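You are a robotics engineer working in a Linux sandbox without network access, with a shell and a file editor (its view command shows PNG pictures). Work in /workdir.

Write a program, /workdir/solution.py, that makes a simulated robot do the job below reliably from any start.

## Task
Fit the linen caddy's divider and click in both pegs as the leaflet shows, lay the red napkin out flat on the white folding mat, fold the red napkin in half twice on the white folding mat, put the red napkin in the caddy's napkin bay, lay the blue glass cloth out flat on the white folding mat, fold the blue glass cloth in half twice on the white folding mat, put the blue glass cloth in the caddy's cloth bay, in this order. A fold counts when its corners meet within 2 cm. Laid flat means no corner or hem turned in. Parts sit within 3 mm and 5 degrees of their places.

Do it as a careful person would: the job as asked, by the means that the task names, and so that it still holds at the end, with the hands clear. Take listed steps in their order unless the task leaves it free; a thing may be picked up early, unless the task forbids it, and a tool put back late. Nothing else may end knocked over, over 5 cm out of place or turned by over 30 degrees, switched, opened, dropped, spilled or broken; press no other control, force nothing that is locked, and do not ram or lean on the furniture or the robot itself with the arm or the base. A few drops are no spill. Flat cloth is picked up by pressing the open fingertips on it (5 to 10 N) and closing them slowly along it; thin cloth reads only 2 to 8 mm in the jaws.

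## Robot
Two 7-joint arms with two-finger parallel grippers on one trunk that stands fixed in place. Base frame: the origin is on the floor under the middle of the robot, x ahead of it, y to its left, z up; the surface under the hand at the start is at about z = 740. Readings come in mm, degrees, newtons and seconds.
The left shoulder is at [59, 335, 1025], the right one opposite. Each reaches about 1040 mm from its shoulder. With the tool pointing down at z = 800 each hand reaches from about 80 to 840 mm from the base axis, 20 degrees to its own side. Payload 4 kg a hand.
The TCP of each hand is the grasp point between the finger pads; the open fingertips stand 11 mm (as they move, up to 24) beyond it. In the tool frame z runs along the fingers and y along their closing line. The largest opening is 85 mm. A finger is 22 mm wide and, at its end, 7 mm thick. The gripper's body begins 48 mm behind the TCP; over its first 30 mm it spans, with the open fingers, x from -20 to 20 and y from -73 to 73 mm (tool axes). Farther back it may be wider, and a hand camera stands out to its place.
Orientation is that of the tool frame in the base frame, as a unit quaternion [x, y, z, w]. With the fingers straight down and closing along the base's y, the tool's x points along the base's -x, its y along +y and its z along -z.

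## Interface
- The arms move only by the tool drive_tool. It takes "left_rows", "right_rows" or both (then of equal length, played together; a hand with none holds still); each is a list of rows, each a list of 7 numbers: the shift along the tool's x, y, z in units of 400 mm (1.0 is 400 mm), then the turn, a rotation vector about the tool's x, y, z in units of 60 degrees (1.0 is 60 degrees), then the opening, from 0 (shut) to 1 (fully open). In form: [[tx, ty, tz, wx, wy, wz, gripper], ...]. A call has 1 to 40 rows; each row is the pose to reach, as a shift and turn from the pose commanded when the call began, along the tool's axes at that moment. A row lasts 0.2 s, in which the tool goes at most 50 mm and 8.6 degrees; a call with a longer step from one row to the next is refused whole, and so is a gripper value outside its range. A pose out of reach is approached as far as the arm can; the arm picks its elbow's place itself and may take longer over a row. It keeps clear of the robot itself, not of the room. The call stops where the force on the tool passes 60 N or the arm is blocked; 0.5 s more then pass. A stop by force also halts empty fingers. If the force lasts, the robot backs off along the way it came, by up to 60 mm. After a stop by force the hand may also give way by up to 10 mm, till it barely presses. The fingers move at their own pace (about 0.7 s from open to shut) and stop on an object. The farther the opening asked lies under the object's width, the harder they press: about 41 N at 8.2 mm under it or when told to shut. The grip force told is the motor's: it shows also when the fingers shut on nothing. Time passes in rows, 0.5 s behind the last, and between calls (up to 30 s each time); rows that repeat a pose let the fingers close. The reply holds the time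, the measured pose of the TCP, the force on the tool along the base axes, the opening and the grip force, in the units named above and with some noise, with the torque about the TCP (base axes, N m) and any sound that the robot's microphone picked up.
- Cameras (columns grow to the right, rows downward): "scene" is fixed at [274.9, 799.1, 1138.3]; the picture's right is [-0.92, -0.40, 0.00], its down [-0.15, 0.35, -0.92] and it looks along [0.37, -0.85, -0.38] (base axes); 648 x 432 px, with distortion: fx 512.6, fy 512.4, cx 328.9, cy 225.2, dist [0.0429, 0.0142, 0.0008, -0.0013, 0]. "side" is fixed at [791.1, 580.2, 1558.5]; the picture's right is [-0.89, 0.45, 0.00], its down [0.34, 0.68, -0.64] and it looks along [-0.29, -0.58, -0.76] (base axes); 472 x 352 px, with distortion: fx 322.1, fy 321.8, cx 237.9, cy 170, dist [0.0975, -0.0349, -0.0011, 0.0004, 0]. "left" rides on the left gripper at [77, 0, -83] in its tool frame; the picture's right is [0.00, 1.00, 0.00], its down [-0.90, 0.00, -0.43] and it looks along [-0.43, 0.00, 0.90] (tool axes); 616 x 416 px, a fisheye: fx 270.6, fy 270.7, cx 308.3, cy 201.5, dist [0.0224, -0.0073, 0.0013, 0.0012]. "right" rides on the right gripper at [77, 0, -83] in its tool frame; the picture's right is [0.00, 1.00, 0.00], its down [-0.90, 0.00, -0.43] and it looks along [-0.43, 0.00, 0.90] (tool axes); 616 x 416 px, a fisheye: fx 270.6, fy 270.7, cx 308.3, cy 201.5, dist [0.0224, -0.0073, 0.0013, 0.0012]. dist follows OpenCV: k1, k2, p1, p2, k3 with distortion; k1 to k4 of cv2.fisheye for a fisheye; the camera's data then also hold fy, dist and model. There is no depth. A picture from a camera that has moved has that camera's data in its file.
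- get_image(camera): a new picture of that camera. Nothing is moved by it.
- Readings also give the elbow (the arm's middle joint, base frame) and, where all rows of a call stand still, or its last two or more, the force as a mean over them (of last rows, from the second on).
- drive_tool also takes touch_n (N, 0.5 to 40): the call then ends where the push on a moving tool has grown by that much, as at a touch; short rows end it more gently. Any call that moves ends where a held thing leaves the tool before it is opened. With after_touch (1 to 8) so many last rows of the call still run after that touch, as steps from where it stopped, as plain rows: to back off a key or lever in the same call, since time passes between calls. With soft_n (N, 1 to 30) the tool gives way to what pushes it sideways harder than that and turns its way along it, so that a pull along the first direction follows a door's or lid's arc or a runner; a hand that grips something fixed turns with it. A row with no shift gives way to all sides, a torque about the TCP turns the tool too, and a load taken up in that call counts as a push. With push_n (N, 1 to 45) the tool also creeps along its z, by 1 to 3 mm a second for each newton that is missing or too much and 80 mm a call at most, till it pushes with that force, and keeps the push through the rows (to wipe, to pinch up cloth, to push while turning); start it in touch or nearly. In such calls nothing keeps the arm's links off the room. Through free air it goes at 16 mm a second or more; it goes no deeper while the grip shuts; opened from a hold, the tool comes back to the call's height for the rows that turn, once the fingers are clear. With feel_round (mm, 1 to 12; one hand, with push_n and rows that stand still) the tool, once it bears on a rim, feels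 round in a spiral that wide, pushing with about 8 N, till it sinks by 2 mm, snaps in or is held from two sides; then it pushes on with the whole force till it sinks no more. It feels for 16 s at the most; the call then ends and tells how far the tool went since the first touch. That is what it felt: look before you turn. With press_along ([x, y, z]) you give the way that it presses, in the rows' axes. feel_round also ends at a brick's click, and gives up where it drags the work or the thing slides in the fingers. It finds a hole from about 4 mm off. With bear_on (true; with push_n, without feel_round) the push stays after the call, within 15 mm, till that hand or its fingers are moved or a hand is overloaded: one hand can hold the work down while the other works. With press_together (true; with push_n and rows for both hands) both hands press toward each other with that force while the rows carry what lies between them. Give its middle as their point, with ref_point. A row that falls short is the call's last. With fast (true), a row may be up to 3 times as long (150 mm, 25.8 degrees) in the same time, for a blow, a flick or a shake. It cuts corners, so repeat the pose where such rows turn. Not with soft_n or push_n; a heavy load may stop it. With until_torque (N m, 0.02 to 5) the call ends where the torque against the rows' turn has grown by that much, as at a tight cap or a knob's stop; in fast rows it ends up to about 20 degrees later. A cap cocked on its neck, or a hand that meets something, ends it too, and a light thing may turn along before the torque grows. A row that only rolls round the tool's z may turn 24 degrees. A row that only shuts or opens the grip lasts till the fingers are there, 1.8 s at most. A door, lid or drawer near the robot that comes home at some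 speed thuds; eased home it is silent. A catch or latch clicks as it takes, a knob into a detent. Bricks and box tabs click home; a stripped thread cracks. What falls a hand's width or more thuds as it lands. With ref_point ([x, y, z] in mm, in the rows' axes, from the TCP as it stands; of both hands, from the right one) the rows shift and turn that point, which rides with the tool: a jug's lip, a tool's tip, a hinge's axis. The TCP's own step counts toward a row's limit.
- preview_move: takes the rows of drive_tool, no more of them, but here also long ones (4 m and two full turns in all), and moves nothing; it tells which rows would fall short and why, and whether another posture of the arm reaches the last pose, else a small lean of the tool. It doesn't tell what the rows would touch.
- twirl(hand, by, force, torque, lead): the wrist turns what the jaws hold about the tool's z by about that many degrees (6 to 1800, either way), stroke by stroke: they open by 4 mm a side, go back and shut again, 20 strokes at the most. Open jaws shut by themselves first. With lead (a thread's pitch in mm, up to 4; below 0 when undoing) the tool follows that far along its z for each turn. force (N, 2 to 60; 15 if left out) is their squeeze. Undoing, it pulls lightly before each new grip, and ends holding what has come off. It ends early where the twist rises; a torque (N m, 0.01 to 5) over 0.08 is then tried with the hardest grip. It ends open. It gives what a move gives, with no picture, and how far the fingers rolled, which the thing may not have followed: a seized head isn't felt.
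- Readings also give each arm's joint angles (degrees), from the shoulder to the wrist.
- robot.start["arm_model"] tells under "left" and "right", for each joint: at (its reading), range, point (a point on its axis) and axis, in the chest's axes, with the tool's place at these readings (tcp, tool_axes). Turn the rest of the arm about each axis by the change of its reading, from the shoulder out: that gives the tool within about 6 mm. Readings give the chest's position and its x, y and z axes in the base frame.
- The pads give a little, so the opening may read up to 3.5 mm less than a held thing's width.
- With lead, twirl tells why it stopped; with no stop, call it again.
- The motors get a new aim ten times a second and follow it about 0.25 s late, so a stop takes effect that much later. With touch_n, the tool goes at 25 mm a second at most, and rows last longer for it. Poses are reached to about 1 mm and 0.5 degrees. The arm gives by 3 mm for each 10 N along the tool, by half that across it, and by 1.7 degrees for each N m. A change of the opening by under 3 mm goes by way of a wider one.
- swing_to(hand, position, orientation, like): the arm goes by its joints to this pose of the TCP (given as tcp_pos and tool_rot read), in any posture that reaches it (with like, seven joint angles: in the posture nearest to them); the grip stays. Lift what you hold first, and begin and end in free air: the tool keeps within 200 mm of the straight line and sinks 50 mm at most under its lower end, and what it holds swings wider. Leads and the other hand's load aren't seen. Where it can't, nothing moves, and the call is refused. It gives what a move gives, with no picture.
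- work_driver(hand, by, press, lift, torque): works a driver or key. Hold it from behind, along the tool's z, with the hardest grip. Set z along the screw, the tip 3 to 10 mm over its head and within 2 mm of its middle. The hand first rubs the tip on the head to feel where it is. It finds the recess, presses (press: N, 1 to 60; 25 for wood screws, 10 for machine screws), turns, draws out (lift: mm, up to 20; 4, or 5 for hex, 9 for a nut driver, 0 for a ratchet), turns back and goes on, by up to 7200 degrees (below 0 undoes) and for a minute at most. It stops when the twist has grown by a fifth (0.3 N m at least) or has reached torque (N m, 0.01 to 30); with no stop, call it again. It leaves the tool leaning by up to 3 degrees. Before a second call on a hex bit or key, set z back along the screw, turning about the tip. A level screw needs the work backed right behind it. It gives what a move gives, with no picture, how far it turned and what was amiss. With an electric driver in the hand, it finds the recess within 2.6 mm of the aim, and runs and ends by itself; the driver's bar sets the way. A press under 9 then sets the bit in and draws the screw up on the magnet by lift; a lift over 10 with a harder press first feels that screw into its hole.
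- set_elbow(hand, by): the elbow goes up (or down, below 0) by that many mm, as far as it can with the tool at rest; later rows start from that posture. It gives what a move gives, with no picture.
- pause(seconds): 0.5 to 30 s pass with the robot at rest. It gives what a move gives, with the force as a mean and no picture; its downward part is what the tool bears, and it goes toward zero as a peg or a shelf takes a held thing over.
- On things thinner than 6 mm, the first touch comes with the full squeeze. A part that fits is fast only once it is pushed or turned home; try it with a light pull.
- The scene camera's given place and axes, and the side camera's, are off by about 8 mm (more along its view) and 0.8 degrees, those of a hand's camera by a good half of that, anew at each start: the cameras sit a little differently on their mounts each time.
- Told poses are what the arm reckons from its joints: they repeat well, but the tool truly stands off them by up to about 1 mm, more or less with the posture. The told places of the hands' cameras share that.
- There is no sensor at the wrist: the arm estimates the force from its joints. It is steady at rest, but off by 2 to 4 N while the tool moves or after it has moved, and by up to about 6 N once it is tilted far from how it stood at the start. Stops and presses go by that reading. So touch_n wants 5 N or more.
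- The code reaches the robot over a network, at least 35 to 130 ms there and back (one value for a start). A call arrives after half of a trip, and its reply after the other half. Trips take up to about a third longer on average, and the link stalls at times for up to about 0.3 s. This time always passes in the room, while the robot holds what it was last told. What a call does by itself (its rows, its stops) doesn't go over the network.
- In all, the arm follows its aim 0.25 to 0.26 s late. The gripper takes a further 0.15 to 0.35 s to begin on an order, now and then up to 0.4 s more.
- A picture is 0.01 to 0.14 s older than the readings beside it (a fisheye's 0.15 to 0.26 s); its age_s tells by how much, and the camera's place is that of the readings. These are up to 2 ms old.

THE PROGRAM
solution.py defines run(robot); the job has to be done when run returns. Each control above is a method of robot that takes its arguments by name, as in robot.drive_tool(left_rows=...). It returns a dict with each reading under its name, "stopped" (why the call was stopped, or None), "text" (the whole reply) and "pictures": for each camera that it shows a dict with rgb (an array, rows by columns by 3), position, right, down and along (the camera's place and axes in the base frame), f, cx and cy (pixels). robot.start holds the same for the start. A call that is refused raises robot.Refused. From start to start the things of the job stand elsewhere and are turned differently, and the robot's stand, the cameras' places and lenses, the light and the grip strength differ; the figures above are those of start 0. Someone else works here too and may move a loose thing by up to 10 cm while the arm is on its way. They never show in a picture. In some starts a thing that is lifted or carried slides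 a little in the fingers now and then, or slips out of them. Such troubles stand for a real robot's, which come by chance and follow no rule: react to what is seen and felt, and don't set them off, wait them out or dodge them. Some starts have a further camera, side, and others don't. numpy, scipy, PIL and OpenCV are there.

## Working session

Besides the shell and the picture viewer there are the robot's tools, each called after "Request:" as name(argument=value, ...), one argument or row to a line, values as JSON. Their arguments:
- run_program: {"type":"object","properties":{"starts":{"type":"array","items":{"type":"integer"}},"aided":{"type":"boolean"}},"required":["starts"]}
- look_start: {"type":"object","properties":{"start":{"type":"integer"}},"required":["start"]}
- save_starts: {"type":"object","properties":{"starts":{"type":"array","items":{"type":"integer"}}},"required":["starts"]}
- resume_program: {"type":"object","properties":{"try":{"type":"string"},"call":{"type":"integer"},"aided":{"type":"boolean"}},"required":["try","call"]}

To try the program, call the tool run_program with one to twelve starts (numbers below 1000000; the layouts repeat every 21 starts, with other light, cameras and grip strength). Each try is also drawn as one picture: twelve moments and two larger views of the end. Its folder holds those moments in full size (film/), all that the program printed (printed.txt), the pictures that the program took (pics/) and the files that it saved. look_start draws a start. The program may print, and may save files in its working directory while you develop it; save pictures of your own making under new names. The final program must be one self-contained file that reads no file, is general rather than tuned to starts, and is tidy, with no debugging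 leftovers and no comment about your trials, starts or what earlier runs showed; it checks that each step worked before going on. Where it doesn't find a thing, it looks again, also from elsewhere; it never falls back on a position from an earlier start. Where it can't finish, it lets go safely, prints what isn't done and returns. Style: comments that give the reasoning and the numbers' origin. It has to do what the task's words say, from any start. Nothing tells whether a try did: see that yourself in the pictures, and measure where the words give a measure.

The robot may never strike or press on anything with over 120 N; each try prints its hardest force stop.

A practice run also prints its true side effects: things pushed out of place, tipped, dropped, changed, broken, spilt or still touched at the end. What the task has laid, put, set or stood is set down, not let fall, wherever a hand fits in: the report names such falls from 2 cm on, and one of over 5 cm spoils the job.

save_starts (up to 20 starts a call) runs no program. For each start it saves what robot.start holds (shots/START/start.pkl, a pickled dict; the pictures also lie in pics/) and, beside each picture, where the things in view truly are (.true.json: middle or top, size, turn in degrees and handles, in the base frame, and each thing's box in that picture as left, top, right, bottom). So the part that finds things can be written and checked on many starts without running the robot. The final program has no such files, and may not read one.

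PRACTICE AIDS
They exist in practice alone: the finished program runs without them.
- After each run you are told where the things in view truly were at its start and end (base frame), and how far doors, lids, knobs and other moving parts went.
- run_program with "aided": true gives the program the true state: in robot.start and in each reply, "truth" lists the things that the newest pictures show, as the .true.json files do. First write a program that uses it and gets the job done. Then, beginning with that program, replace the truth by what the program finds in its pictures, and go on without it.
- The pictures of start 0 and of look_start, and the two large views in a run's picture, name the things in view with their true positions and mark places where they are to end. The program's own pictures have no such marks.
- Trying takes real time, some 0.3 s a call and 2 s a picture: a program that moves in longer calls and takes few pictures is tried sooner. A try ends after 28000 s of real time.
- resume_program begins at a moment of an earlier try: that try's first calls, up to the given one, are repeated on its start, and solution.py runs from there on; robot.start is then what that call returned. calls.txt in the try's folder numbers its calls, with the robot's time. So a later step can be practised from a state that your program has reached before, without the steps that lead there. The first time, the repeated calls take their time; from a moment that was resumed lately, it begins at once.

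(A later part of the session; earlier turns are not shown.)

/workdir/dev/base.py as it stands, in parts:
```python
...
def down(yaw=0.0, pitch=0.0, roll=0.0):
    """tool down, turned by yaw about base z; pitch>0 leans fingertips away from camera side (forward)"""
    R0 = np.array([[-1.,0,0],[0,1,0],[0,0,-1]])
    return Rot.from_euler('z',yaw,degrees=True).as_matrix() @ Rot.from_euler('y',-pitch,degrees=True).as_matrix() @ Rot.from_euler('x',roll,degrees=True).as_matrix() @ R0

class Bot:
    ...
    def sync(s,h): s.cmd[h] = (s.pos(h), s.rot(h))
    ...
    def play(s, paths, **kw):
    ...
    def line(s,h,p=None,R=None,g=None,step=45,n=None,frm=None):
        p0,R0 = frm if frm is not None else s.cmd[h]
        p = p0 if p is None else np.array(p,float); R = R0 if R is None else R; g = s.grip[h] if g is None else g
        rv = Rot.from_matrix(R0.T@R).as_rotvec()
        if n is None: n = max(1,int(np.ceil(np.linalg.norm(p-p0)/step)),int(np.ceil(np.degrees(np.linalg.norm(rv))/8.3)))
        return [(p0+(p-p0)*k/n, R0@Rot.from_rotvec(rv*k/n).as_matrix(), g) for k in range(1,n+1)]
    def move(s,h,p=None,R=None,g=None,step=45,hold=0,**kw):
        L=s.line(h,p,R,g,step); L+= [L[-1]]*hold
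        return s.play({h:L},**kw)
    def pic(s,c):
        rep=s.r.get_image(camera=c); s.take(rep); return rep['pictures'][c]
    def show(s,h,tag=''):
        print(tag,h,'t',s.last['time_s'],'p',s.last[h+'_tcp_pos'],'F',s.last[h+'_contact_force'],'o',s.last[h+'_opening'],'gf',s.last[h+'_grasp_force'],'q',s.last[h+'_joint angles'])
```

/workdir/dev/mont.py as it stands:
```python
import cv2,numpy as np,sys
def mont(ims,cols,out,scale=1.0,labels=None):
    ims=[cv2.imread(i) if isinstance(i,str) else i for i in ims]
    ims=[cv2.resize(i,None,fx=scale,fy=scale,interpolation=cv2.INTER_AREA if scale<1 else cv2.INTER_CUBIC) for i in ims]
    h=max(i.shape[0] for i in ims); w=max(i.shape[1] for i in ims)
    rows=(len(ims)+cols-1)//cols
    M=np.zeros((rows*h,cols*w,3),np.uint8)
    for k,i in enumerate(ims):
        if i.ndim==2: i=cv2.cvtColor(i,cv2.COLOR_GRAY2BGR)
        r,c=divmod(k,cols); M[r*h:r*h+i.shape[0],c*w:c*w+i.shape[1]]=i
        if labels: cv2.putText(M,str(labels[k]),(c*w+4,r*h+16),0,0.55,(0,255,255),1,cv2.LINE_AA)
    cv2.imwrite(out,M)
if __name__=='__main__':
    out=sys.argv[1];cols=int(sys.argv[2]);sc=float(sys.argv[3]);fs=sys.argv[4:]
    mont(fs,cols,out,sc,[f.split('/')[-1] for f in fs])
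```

Request:
run_program(
  starts=[0],
  aided=true,
)

```text
start 0: the program ran to its end; ended at 26 s after 21 calls; force stops 0; side effects: none; picture: runs/003_start0/film.png
truly, at the start (base frame, mm): caddy divider middle [737.0, -29.0, 779.0], turned -86.0 degrees; red marker peg middle [802.0, -79.0, 754.0], turned -17.0 degrees; blue marker peg middle [627.0, -157.0, 756.0], turned 151.0 degrees; red napkin middle [448.0, -328.0, 759.0], its own corners [[470.0, -340.0, 741.0], [373.0, -248.0, 741.0], [367.0, -292.0, 741.0], [442.0, -376.0, 741.0]], 25% lying open; white folding mat top [498.0, -35.0, 742.0], turned 90.0 degrees; caddy's napkin bay top [439.0, 253.0, 744.0], turned 90.0 degrees; blue glass cloth middle [591.0, -462.0, 762.0], its own corners [[521.0, -461.0, 743.0], [561.0, -524.0, 741.0], [643.0, -514.0, 741.0], [577.0, -440.0, 741.0]], 23% lying open; caddy's cloth bay top [635.0, 253.0, 744.0], turned 90.0 degrees; linen caddy middle [537.0, 266.0, 760.0], turned 0.0 degrees; parts holder middle [720.0, -30.0, 754.0], turned -86.0 degrees
truly, at the end (base frame, mm): caddy divider middle [737.0, -29.0, 779.0], turned -86.0 degrees; red marker peg middle [802.0, -79.0, 754.0], turned -17.0 degrees; blue marker peg middle [627.0, -157.0, 756.0], turned 151.0 degrees; red napkin middle [448.0, -328.0, 759.0], its own corners [[470.0, -340.0, 741.0], [373.0, -248.0, 741.0], [367.0, -292.0, 741.0], [442.0, -376.0, 741.0]], 25% lying open; white folding mat top [498.0, -35.0, 742.0], turned 90.0 degrees; caddy's napkin bay top [439.0, 253.0, 744.0], turned 90.0 degrees; blue glass cloth middle [591.0, -462.0, 762.0], its own corners [[521.0, -461.0, 743.0], [561.0, -524.0, 741.0], [643.0, -514.0, 741.0], [577.0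, -440.0, 741.0]], 23% lying open; caddy's cloth bay top [635.0, 253.0, 744.0], turned 90.0 degrees; linen caddy middle [537.0, 266.0, 760.0], turned 0.0 degrees; descaler carton middle [439.0, 540.0, 749.0], turned -4.0 degrees; test strip case middle [564.0, 545.0, 748.0], turned 5.0 degrees; parts holder middle [720.0, -30.0, 754.0], turned -86.0 degrees
truly, parts that move: brown mailer right inner wall turns from 90 (shut) to 0 (open) degrees: 0 at the start, 0 to 0 on the way, 0 at the end; brown mailer right wall top turns from 90 (shut) to 0 (open) degrees: 0 at the start, 0 to 0 on the way, 0 at the end; brown mailer right outer wall turns from 90 (shut) to 0 (open) degrees: -0 at the start, -0 to -0 on the way, -0 at the end; brown mailer right back ear turns from 90 (shut) to 0 (open) degrees: 0 at the start, 0 to 0 on the way, 0 at the end; brown mailer right front ear turns from 90 (shut) to 0 (open) degrees: -0 at the start, -0 to -0 on the way, -0 at the end; brown mailer right lid wing turns from 90 (shut) to 0 (open) degrees: 0 at the start, 0 to 0 on the way, 0 at the end
0, -524.0, 741.0], [643.0, -514.0, 741.0], [577.0, -440.0, 741.0]], 'lies_open': 0.23}, {'name': "caddy's cloth bay", 'top': [635.0, 253.0, 744.0], 'size': [184.0, 184.0], 'yaw': 90.0}, {'name': 'linen caddy', 'centre': [537.0, 266.0, 760.0], 'size': [392.0, 223.0, 40.0], 'yaw': 0.0, 'tilt': 0, 'foot_top_z': [740.0, 780.0]}, {'name': 'parts holder', 'centre': [720.0, -30.0, 754.0], 'size': [200.0, 60.0, 28.0], 'yaw': -86.0, 'tilt': 0, 'foot_top_z': [740.0, 768.0]}]
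time_s: 1.6
left_tcp_pos: [619.5, 130.0, 999.7]
left_tool_rot: [0.0, 0.955, 0.001, 0.297]
left_contact_force: [-0.5, -1.5, 0.8]
left_wrist_torque: [0.17, 0.14, 0.24]
left_opening: 85.3
left_grasp_force: 0.0
left_joint angles: [4.8, 26.4, -32.7, 96.8, 52.2, 40.5, 113.9]
left_elbow: [243.8, 321.0, 1402.8]
right_tcp_pos: [433.0, -329.4, 1069.0]
right_tool_rot: [0.001, 1.0, 0.0, 0.001]
right_contact_force: [0.3, 0.7, 0.5]
right_wrist_torque: [-0.06, 0.33, 0.0]
right_opening: 85.3
right_grasp_force: 0.0
right_joint angles: [120.6, -35.6, 82.8, 94.2, 35.3, 90.7, 141.1]
right_elbow: [192.0, -531.0, 1371.1]
left joints allow a turn about the tool's z of: [70.0, -360.0]
chest position: [0.0, 0.0, 1024.7]
chest axes: [[1.0, 0.0, 0.0], [0.0, 1.0, 0.0], [0.0, 0.0, 1.0]]
['stopped', 'text', 'time_s', 'left_tcp_pos', 'left_tool_rot', 'left_contact_force', 'left_wrist_torque', 'left_opening', 'left_grasp_force', 'left_joint angles', 'left_elbow', 'right_tcp_pos', 'right_tool_rot', 'right_contact_force', 'right_wrist_torque', 'right_opening', 'right_grasp_force', 'right_joint angles', 'right_elbow', "left joints allow a turn about the tool's z of", 'chest position', 'chest axes', 'truth', 'pictures']
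[]
1.039275884628296
taken
['stopped', 'text', 'taken', 'truth', 'pictures']
2.2391514778137207
 left t 7.9 p [539.8, 329.4, 829.5] F [-0.2, 0.9, 0.9] o 85.3 gf 0.1 q [-12.3, 39.2, -19.0, 96.4, 16.1, 47.1, 76.4]
 left t 9.9 p [441.0, 359.4, 830.0] F [-0.3, -0.1, 0.5] o 85.3 gf 0.0 q [-19.3, 30.2, -20.0, 115.5, 16.4, 37.0, 78.8]
 left t 15.9 p [698.3, 3.1, 878.1] F [0.3, 0.6, 1.5] o 85.3 gf 0.2 q [26.9, 77.3, -35.9, 1.3, 35.8, 101.5, 152.3]
 left t 18.9 p [598.6, -123.2, 808.8] F [-1.3, -0.5, 1.0] o 85.3 gf 0.1 q [36.1, 59.3, -23.6, 62.1, 44.1, 54.0, 109.2]
 right t 24.6 p [449.5, -328.1, 879.1] F [-1.1, 0.2, 0.1] o 85.3 gf 0.1 q [130.5, -48.5, 101.3, 113.1, 53.0, 66.8, 128.6]
 right t 26.2 p [590.6, -459.7, 878.8] F [-0.3, 0.1, -0.4] o 85.3 gf 0.1 q [131.2, -60.9, 106.3, 80.6, 57.9, 80.6, 155.2]
39.344388484954834
```

```bash
cd /workdir; ls runs runs/003_start0 runs/003_start0/pics; head -c 300 runs/003_start0/printed.txt; echo; head -30 runs/003_start0/calls.txt | cut -c1-200; python3 dev/mont.py view/a.png 3 1 runs/003_start0/pics/*.png
```

```text
runs:
003_start0

runs/003_start0:
calls.txt
film
film.png
pics
printed.txt
solution.py

runs/003_start0/pics:
000_left.json
000_left.png
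000_right.json
000_right.png
000_scene.json
000_scene.png
000_side.json
000_side.png
002_left.json
002_left.png
004_left.json
004_left.png
007_left.json
007_left.png
009_left.json
009_left.png
011_left.json
011_left.png
015_left.json
015_left.png
018_left.json
018_left.png
023_right.json
023_right.png
025_right.json
025_right.png
/workdir/runs/003_start0 True 2
[{'name': 'caddy divider', 'centre': [737.0, -29.0, 779.0], 'size': [188.0, 4.0, 50.0], 'yaw': -86.0, 'tilt': 0, 'foot_top_z': [754.0, 804.0]}, {'name': 'red marker peg', 'centre': [802.0, -79.0, 754.0], 'size': [22.0, 22.0, 28.0], 'yaw': -17.0, 'tilt': 0, 'foot_top_z
1 1.6 s drive_tool
2 1.6 s get_image
3 3.2 s drive_tool
4 3.2 s get_image
5 5.1 s drive_tool
6 5.2 s get_image
7 7.9 s drive_tool
8 8.0 s get_image
9 9.9 s drive_tool
10 10.0 s get_image
11 12.8 s drive_tool
12 15.9 s drive_tool
13 16.0 s get_image
14 18.9 s drive_tool
15 18.9 s get_image
16 20.1 s drive_tool
17 23.1 s drive_tool
18 24.6 s drive_tool
19 24.7 s get_image
20 26.2 s drive_tool
21 26.3 s get_image
```

View /workdir/view/a.png

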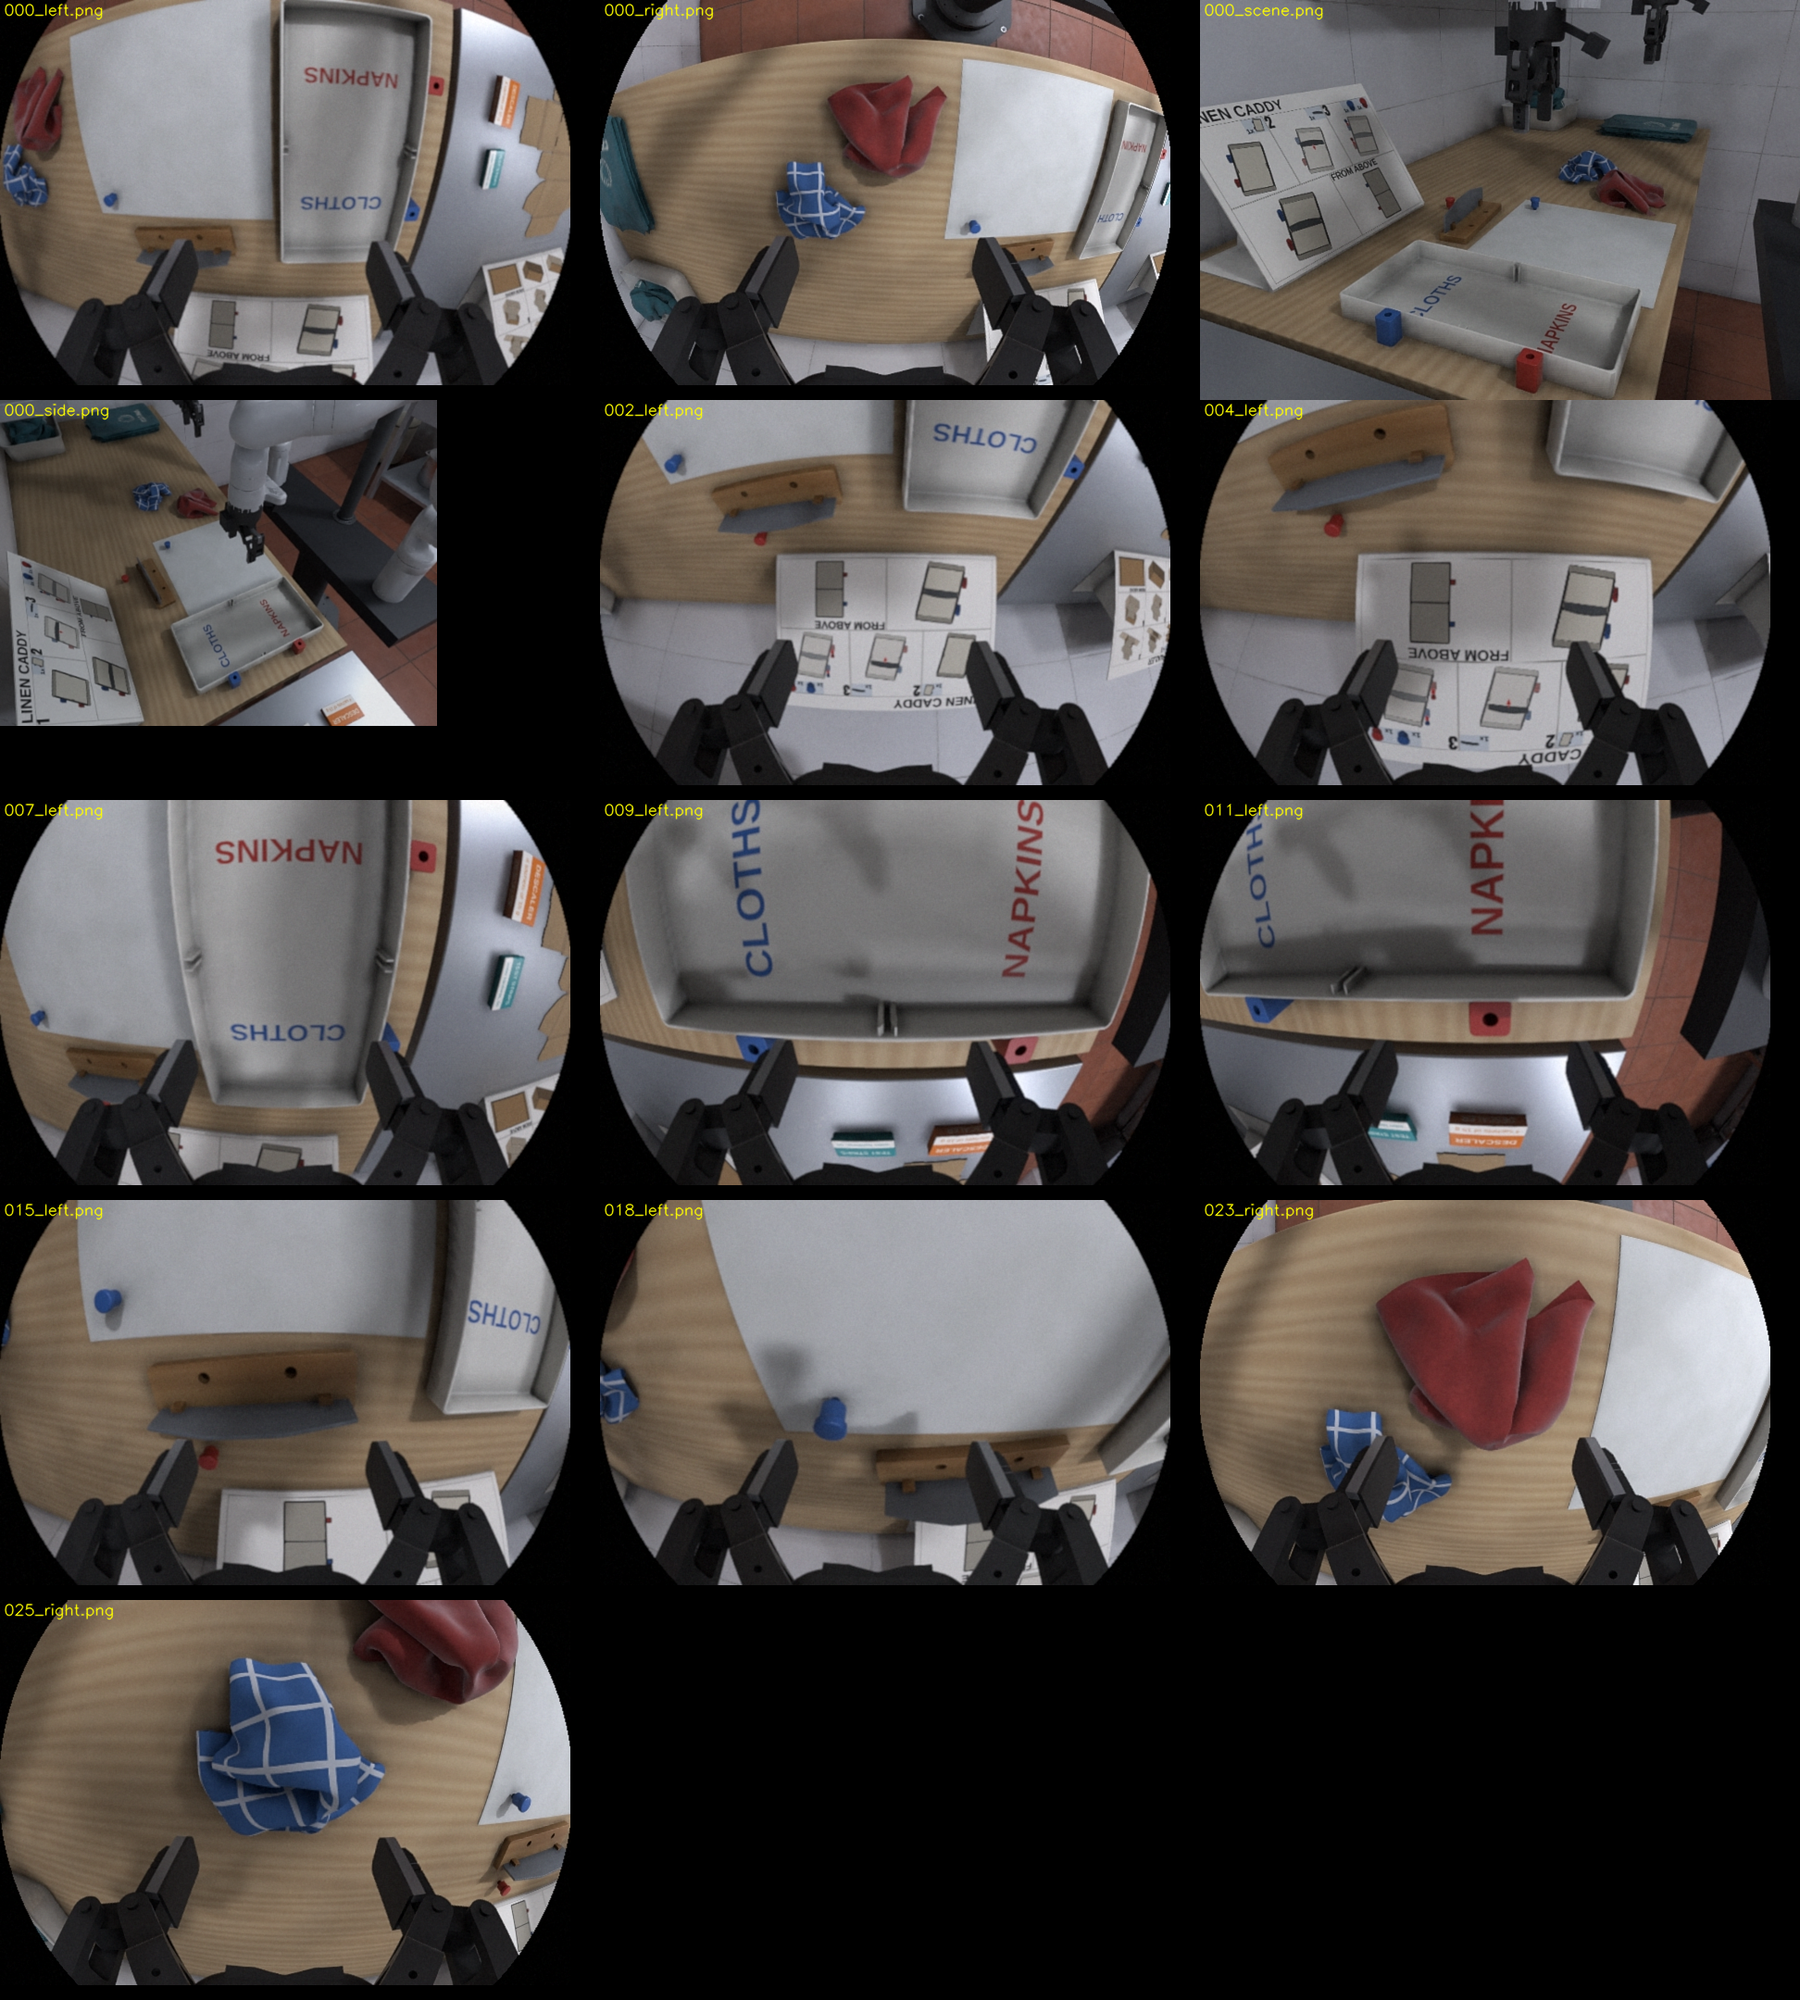

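```bash
cd /workdir; python3 -c "
import cv2,sys
sys.path.insert(0,'dev')
from mont import *
a=cv2.imread('runs/003_start0/pics/004_left.png')[160:416,160:500][::-1,::-1].copy()
b=cv2.imread('shots/3/pics/000_scene.png')[40:270,400:640]
mont([cv2.resize(a,None,fx=2.4,fy=2.4,interpolation=cv2.INTER_CUBIC),cv2.resize(b,None,fx=2.7,fy=2.7,interpolation=cv2.INTER_CUBIC)],2,'view/a.png')
"
```

```text
(no output)
```

View /workdir/view/a.png

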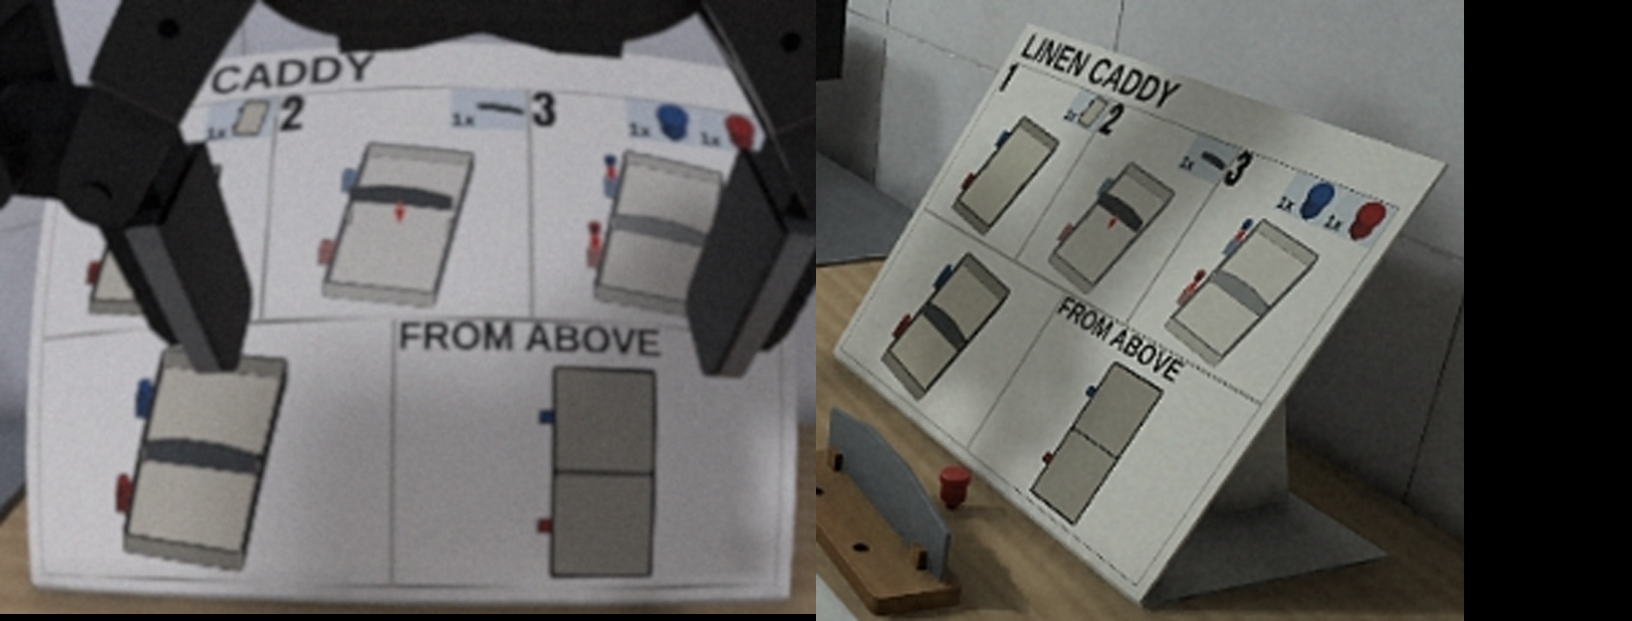

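```bash
cd /workdir; cat >> dev/base.py <<'E'
    def truth(s,name):
        for t in s.last.get('truth',[]):
            if t['name']==name: return t
    def pinch(s,h,p,R,w=40,z=742,push=7,n=8):
        a=R[:,2]; p=np.array([p[0],p[1],z],float)
        s.move(h,p-a*70,R,w/85); s.move(h,p-a*34,R,w/85)
        r=s.move(h,p-a*15,R,w/85,step=4,touch_n=6); s.show(h,'touch')
        P,RR=s.cmd[h]
        r=s.play({h:[(P,RR,g) for g in list(np.linspace(w/85,0,n))+[0,0,0]]},push_n=push); s.sync(h); s.show(h,'pinched'); return r

def project(c,P):
    P=np.asarray(P,float); d=P-c['position']
    x,y,z=d@c['right'],d@c['down'],d@c['along']; k=c['dist']
    if c['model']=='fisheye':
        r=np.hypot(x,y)+1e-9; t=np.arctan2(r,z); t2=t*t
        s=t*(1+t2*(k[0]+t2*(k[1]+t2*(k[2]+t2*k[3]))))/r; u,v=x*s,y*s
    else:
        z=np.maximum(z,1e-3); x,y=x/z,y/z; r2=x*x+y*y; s=1+r2*(k[0]+r2*(k[1]+r2*k[4]))
        u=x*s+2*k[2]*x*y+k[3]*(r2+2*x*x); v=y*s+k[2]*(r2+2*y*y)+2*k[3]*x*y
    return np.stack([c['f']*u+c['cx'],c['fy']*v+c['cy']],-1)
def rays(c,uv):
    uv=np.asarray(uv,float); sh=uv.shape[:-1]; uv=uv.reshape(-1,2)
    x=(uv[:,0]-c['cx'])/c['f']; y=(uv[:,1]-c['cy'])/c['fy']; k=c['dist']
    if c['model']=='fisheye':
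        r=np.hypot(x,y)+1e-12; t=r.copy()
        for _ in range(6): t2=t*t; t=r/(1+t2*(k[0]+t2*(k[1]+t2*(k[2]+t2*k[3]))))
        d=np.stack([np.sin(t)*x/r,np.sin(t)*y/r,np.cos(t)],-1)
    else:
        q=cv2.undistortPoints(np.stack([x,y],-1)[:,None],np.eye(3),np.array(k,float))[:,0]
        d=np.c_[q,np.ones(len(q))]; d/=np.linalg.norm(d,axis=1)[:,None]
    return (d@np.array([c['right'],c['down'],c['along']])).reshape(*sh,3)
def onplane(c,uv,z):
    d=rays(c,uv); return c['position']+d*((z-c['position'][2])/d[...,2])[...,None]
def loadpic(f):
    import json
    c={k:(np.array(v) if isinstance(v,list) else v) for k,v in json.load(open(f.replace('.png','.json'))).items()}
    c['rgb']=cv2.imread(f)[...,::-1].copy(); return c
def ortho(c,x0,x1,y0,y1,z,res=1.0):
    """robot's view: up = +x, left = +y"""
    xs=np.arange(x1,x0,-res); ys=np.arange(y1,y0,-res); X,Y=np.meshgrid(xs,ys,indexing='ij')
    uv=project(c,np.stack([X,Y,np.full_like(X,z)],-1)).astype(np.float32)
    return cv2.remap(c['rgb'],uv[...,0],uv[...,1],cv2.INTER_CUBIC)
E
cat > dev/e2.py <<'E'
import sys; sys.path.insert(0,'/workdir/dev')
from base import *
def run(robot):
    t0=time.time()
    b=Bot(robot)
    N='red napkin'
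    b.move('right',[385,-260,900],down(0,0))
    b.pinch('right',[385,-260],down(45,0),w=40,z=740); b.pic('right'); print(b.truth(N),time.time()-t0)
    b.move('right',[420,-280,900],down(45,0),step=30); b.show('right'); b.pic('right'); print(b.truth(N),time.time()-t0)
    b.move('right',[480,-150,1230],down(45,0),step=30,hold=5); b.show('right'); b.pic('right');b.pic('scene'); print(b.truth(N),time.time()-t0)
    b.move('left',[480,200,1000],down(-90,60),step=45); b.show('left'); b.pic('left'); print(b.truth(N),time.time()-t0)
    b.move('left',[480,100,950],down(-90,90),step=45); b.show('left'); b.pic('left'); print(b.truth(N),time.time()-t0)
E
cp dev/e2.py solution.py
```

```text
(no output)
```

Request:
run_program(
  starts=[0],
  aided=true,
)

```text
start 0: the program ran to its end; ended at 25 s after 15 calls; force stops 0; side effects: table napkin is still touched; picture: runs/004_start0/film.png
truly, at the start (base frame, mm): caddy divider middle [737.0, -29.0, 779.0], turned -86.0 degrees; red marker peg middle [802.0, -79.0, 754.0], turned -17.0 degrees; blue marker peg middle [627.0, -157.0, 756.0], turned 151.0 degrees; red napkin middle [448.0, -328.0, 759.0], its own corners [[470.0, -340.0, 741.0], [373.0, -248.0, 741.0], [367.0, -292.0, 741.0], [442.0, -376.0, 741.0]], 25% lying open; white folding mat top [498.0, -35.0, 742.0], turned 90.0 degrees; caddy's napkin bay top [439.0, 253.0, 744.0], turned 90.0 degrees; blue glass cloth middle [591.0, -462.0, 762.0], its own corners [[521.0, -461.0, 743.0], [561.0, -524.0, 741.0], [643.0, -514.0, 741.0], [577.0, -440.0, 741.0]], 23% lying open; caddy's cloth bay top [635.0, 253.0, 744.0], turned 90.0 degrees; linen caddy middle [537.0, 266.0, 760.0], turned 0.0 degrees; parts holder middle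 [720.0, -30.0, 754.0], turned -86.0 degrees
truly, at the end (base frame, mm): caddy divider middle [737.0, -29.0, 779.0], turned -86.0 degrees; red marker peg middle [802.0, -79.0, 754.0], turned -17.0 degrees; blue marker peg middle [627.0, -157.0, 756.0], turned 151.0 degrees; red napkin middle [486.0, -146.0, 991.0], its own corners [[528.0, -147.0, 931.0], [477.0, -153.0, 1183.0], [457.0, -198.0, 931.0], [469.0, -103.0, 813.0]], 14% lying open; white folding mat top [498.0, -35.0, 742.0], turned 90.0 degrees; caddy's napkin bay top [439.0, 253.0, 744.0], turned 90.0 degrees; blue glass cloth middle [591.0, -462.0, 762.0], its own corners [[521.0, -461.0, 743.0], [561.0, -524.0, 741.0], [643.0, -514.0, 741.0], [577.0, -440.0, 741.0]], 23% lying open; caddy's cloth bay top [635.0, 253.0, 744.0], turned 90.0 degrees; linen caddy middle [537.0, 266.0, 760.0], turned 0.0 degrees; parts holder middle [720.0, -30.0, 754.0], turned -86.0 degrees; descaler carton middle [439.0, 540.0, 749.0], turned -4.0 degrees; test strip case middle [564.0, 545.0, 748.0], turned 5.0 degrees
s was asked; the commanded pose now lies on the row's line, as far along as the tool got
touch right t 5.7 p [384.8, -259.7, 764.0] F [-1.4, 0.4, 0.7] o 40.0 gf 0.1 q [145.0, -60.2, 109.8, 129.4, 76.2, 57.2, 139.9]
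pinched right t 15.5 p [385.6, -259.7, 765.7] F [-0.1, -0.1, 9.0] o 8.4 gf 9.9 q [145.0, -60.2, 109.4, 129.4, 76.4, 57.5, 139.7]
{'name': 'red napkin', 'centre': [446.0, -325.0, 757.0], 'corners': [[350.0, -302.0, 750.0], [396.0, -421.0, 754.0], [497.0, -397.0, 743.0], [478.0, -255.0, 769.0]], 'top_z': 807.0, 'own_corners': [[470.0, -340.0, 741.0], [386.0, -255.0, 741.0], [360.0, -295.0, 741.0], [442.0, -376.0, 741.0]], 'lies_open': 0.27} 40.357998847961426
 right t 17.1 p [419.0, -280.8, 897.1] F [0.4, -0.8, -1.1] o 8.4 gf 10.1 q [133.6, -50.8, 91.5, 116.4, 53.9, 72.3, 161.2]
{'name': 'red napkin', 'centre': [449.0, -326.0, 773.0], 'corners': [[347.0, -306.0, 749.0], [398.0, -424.0, 752.0], [497.0, -397.0, 742.0], [488.0, -257.0, 820.0]], 'top_z': 891.0, 'own_corners': [[469.0, -340.0, 741.0], [420.0, -276.0, 872.0], [357.0, -298.0, 741.0], [442.0, -376.0, 741.0]], 'lies_open': 0.25} 47.71007418632507
 right t 20.3 p [476.1, -158.4, 1208.1] F [-0.2, 0.3, -0.5] o 8.4 gf 9.9 q [167.0, -36.4, 93.9, 51.8, 41.5, 117.6, 175.5]
{'name': 'red napkin', 'centre': [484.0, -153.0, 991.0], 'corners': [[434.0, -228.0, 892.0], [526.0, -203.0, 929.0], [532.0, -98.0, 900.0], [467.0, -80.0, 860.0]], 'top_z': 1199.0, 'own_corners': [[518.0, -139.0, 933.0], [477.0, -153.0, 1183.0], [526.0, -203.0, 929.0], [441.0, -146.0, 812.0]], 'lies_open': 0.15} 58.47934865951538
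 left t 24.2 p [484.4, 193.5, 1002.7] F [-0.5, -0.5, -0.4] o 85.3 gf 0.1 q [-20.1, 110.0, -168.6, 108.6, 84.0, 117.4, 175.1]
{'name': 'red napkin', 'centre': [487.0, -149.0, 991.0], 'corners': [[404.0, -147.0, 887.0], [429.0, -183.0, 905.0], [560.0, -158.0, 897.0], [548.0, -103.0, 862.0]], 'top_z': 1199.0, 'own_corners': [[526.0, -157.0, 930.0], [477.0, -153.0, 1183.0], [451.0, -195.0, 931.0], [481.0, -106.0, 812.0]], 'lies_open': 0.14} 68.36561250686646
 left t 25.1 p [484.0, 184.7, 997.0] F [0.3, -1.5, -0.9] o 85.3 gf 0.2 q [-18.1, 112.7, -171.3, 110.6, 85.9, 117.5, 175.2]
{'name': 'red napkin', 'centre': [486.0, -147.0, 991.0], 'corners': [[402.0, -157.0, 888.0], [456.0, -198.0, 931.0], [557.0, -145.0, 896.0], [536.0, -91.0, 862.0]], 'top_z': 1199.0, 'own_corners': [[527.0, -148.0, 930.0], [477.0, -153.0, 1183.0], [456.0, -198.0, 931.0], [469.0, -103.0, 813.0]], 'lies_open': 0.14} 71.08483052253723
```

```bash
cd /workdir; head -c 900 runs/004_start0/printed.txt; echo; cat runs/004_start0/calls.txt | cut -c1-200; python3 dev/mont.py view/a.png 3 0.85 $(ls runs/004_start0/pics/*.png | grep -v 000_)
```

```text
   stopped: stopped in row 5 (right hand): the force on the tool changed by as much as was asked; the commanded pose now lies on the row's line, as far along as the tool got
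touch right t 5.7 p [384.8, -259.7, 764.0] F [-1.4, 0.4, 0.7] o 40.0 gf 0.1 q [145.0, -60.2, 109.8, 129.4, 76.2, 57.2, 139.9]
pinched right t 15.5 p [385.6, -259.7, 765.7] F [-0.1, -0.1, 9.0] o 8.4 gf 9.9 q [145.0, -60.2, 109.4, 129.4, 76.4, 57.5, 139.7]
{'name': 'red napkin', 'centre': [446.0, -325.0, 757.0], 'corners': [[350.0, -302.0, 750.0], [396.0, -421.0, 754.0], [497.0, -397.0, 743.0], [478.0, -255.0, 769.0]], 'top_z': 807.0, 'own_corners': [[470.0, -340.0, 741.0], [386.0, -255.0, 741.0], [360.0, -295.0, 741.0], [442.0, -376.0, 741.0]], 'lies_open': 0.27} 40.357998847961426
 right t 17.1 p [419.0, -280.8, 897.1] F [0.4, -0.8, -1.1] o 8.4 gf 10.1 q [133.6, -50.8, 91.5, 116.4, 53.9, 72.3, 161.2]
{'name': 'red na
1 1.7 s drive_tool
2 3.5 s drive_tool
3 4.2 s drive_tool
4 5.7 s drive_tool
5 15.5 s drive_tool
6 15.6 s get_image
7 17.1 s drive_tool
8 17.3 s get_image
9 20.3 s drive_tool
10 20.3 s get_image
11 20.4 s get_image
12 24.2 s drive_tool
13 24.3 s get_image
14 25.1 s drive_tool
15 25.1 s get_image
```

View /workdir/view/a.png

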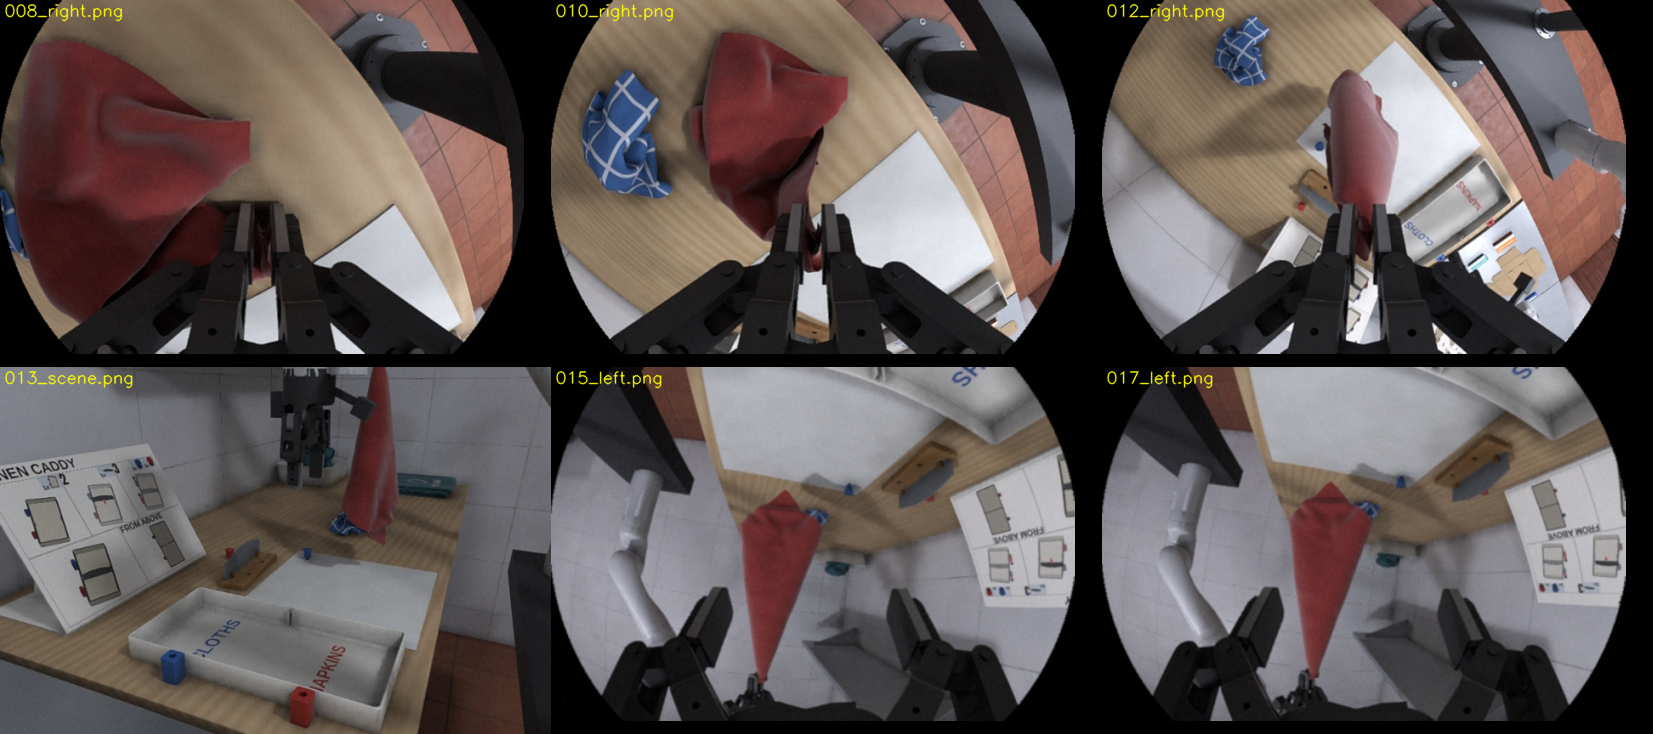

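```bash
cd /workdir; pip list 2>/dev/null | head -30; which gcc g++ cc; cat > dev/e3.py <<'E'
import sys; sys.path.insert(0,'/workdir/dev')
from base import *
def T(b,N,tag=''):
    t=b.truth(N); print(tag,'t=%.1f'%b.last['time_s'],t and (np.array(t['own_corners']).astype(int).tolist(),t['lies_open'],t['top_z']))
def pinch(s,h,p,R,w=40,z=742,push=7,n=4):
    a=R[:,2]; p=np.array([p[0],p[1],z],float)
    L=s.line(h,p-a*70,R,w/85); L+=s.line(h,p-a*31,R,w/85,frm=L[-1][:2]); s.play({h:L})
    r=s.move(h,p-a*15,R,w/85,step=4,touch_n=6); s.show(h,'touch')
    P,RR=s.cmd[h]
    r=s.play({h:[(P+[0.02*(i+1),0,0],RR,g) for i,g in enumerate(list(np.linspace(w/85,0,n+1))[1:]+[0,0])]},push_n=push); s.sync(h); s.show(h,'pinched'); return r
def laydown(b,h,p0,d,R,Lh=375,extra=60,z=742):
    p0=np.array(p0,float); d=np.array(d,float)
    b.move(h,[*p0,z+Lh+40],R,hold=4)
    path=[]; fr=b.cmd[h]
    for p in ([*(p0+d*30),z+Lh-10],[*(p0+d*(Lh*0.9)),z+70],[*(p0+d*(Lh+extra)),z+30]):
        path+=b.line(h,p,R,frm=fr,step=35); fr=path[-1][:2]
    b.play({h:path})
def run(robot):
    t0=time.time()
    b=Bot(robot); N='red napkin'; h='right'
    pinch(b,h,[385,-260],down(45,0),w=40,z=740); T(b,N)
    b.move(h,[420,-260,1000],down(45,0),step=40)
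    laydown(b,h,[480,100],[0,-1],down(0,0)) ; b.show(h)
    b.move(h,g=0.5,hold=1); b.move(h,b.cmd[h][0]+[0,0,60]); b.move(h,[480,-150,980],down(0,0),1,hold=1); b.pic(h); T(b,N); print(time.time()-t0)
    # far corner
    c=np.array(b.truth(N)['own_corners']); k=np.argmax(c[:,1]); m=np.array(b.truth(N)['centre'])
    u=(m-c[k])[:2]; u/=np.linalg.norm(u)
    pinch(b,h,c[k,:2]+u*20,down(90,10),w=40); T(b,N)
    b.move(h,[480,-50,1000],down(90,0),step=40)
    laydown(b,h,[480,-330],[0,1],down(90,10),extra=30) ; b.show(h)
    b.move(h,g=0.5,hold=1); b.move(h,b.cmd[h][0]+[0,0,60]); b.move(h,[480,-120,980],down(0,0),1,hold=1); b.pic(h); T(b,N); print(time.time()-t0)
E
cp dev/e3.py solution.py
```

```text
which: no gcc in (/usr/local/sbin:/usr/local/bin:/usr/sbin:/usr/bin:/sbin:/bin)
which: no g++ in (/usr/local/sbin:/usr/local/bin:/usr/sbin:/usr/bin:/sbin:/bin)
which: no cc in (/usr/local/sbin:/usr/local/bin:/usr/sbin:/usr/bin:/sbin:/bin)
```

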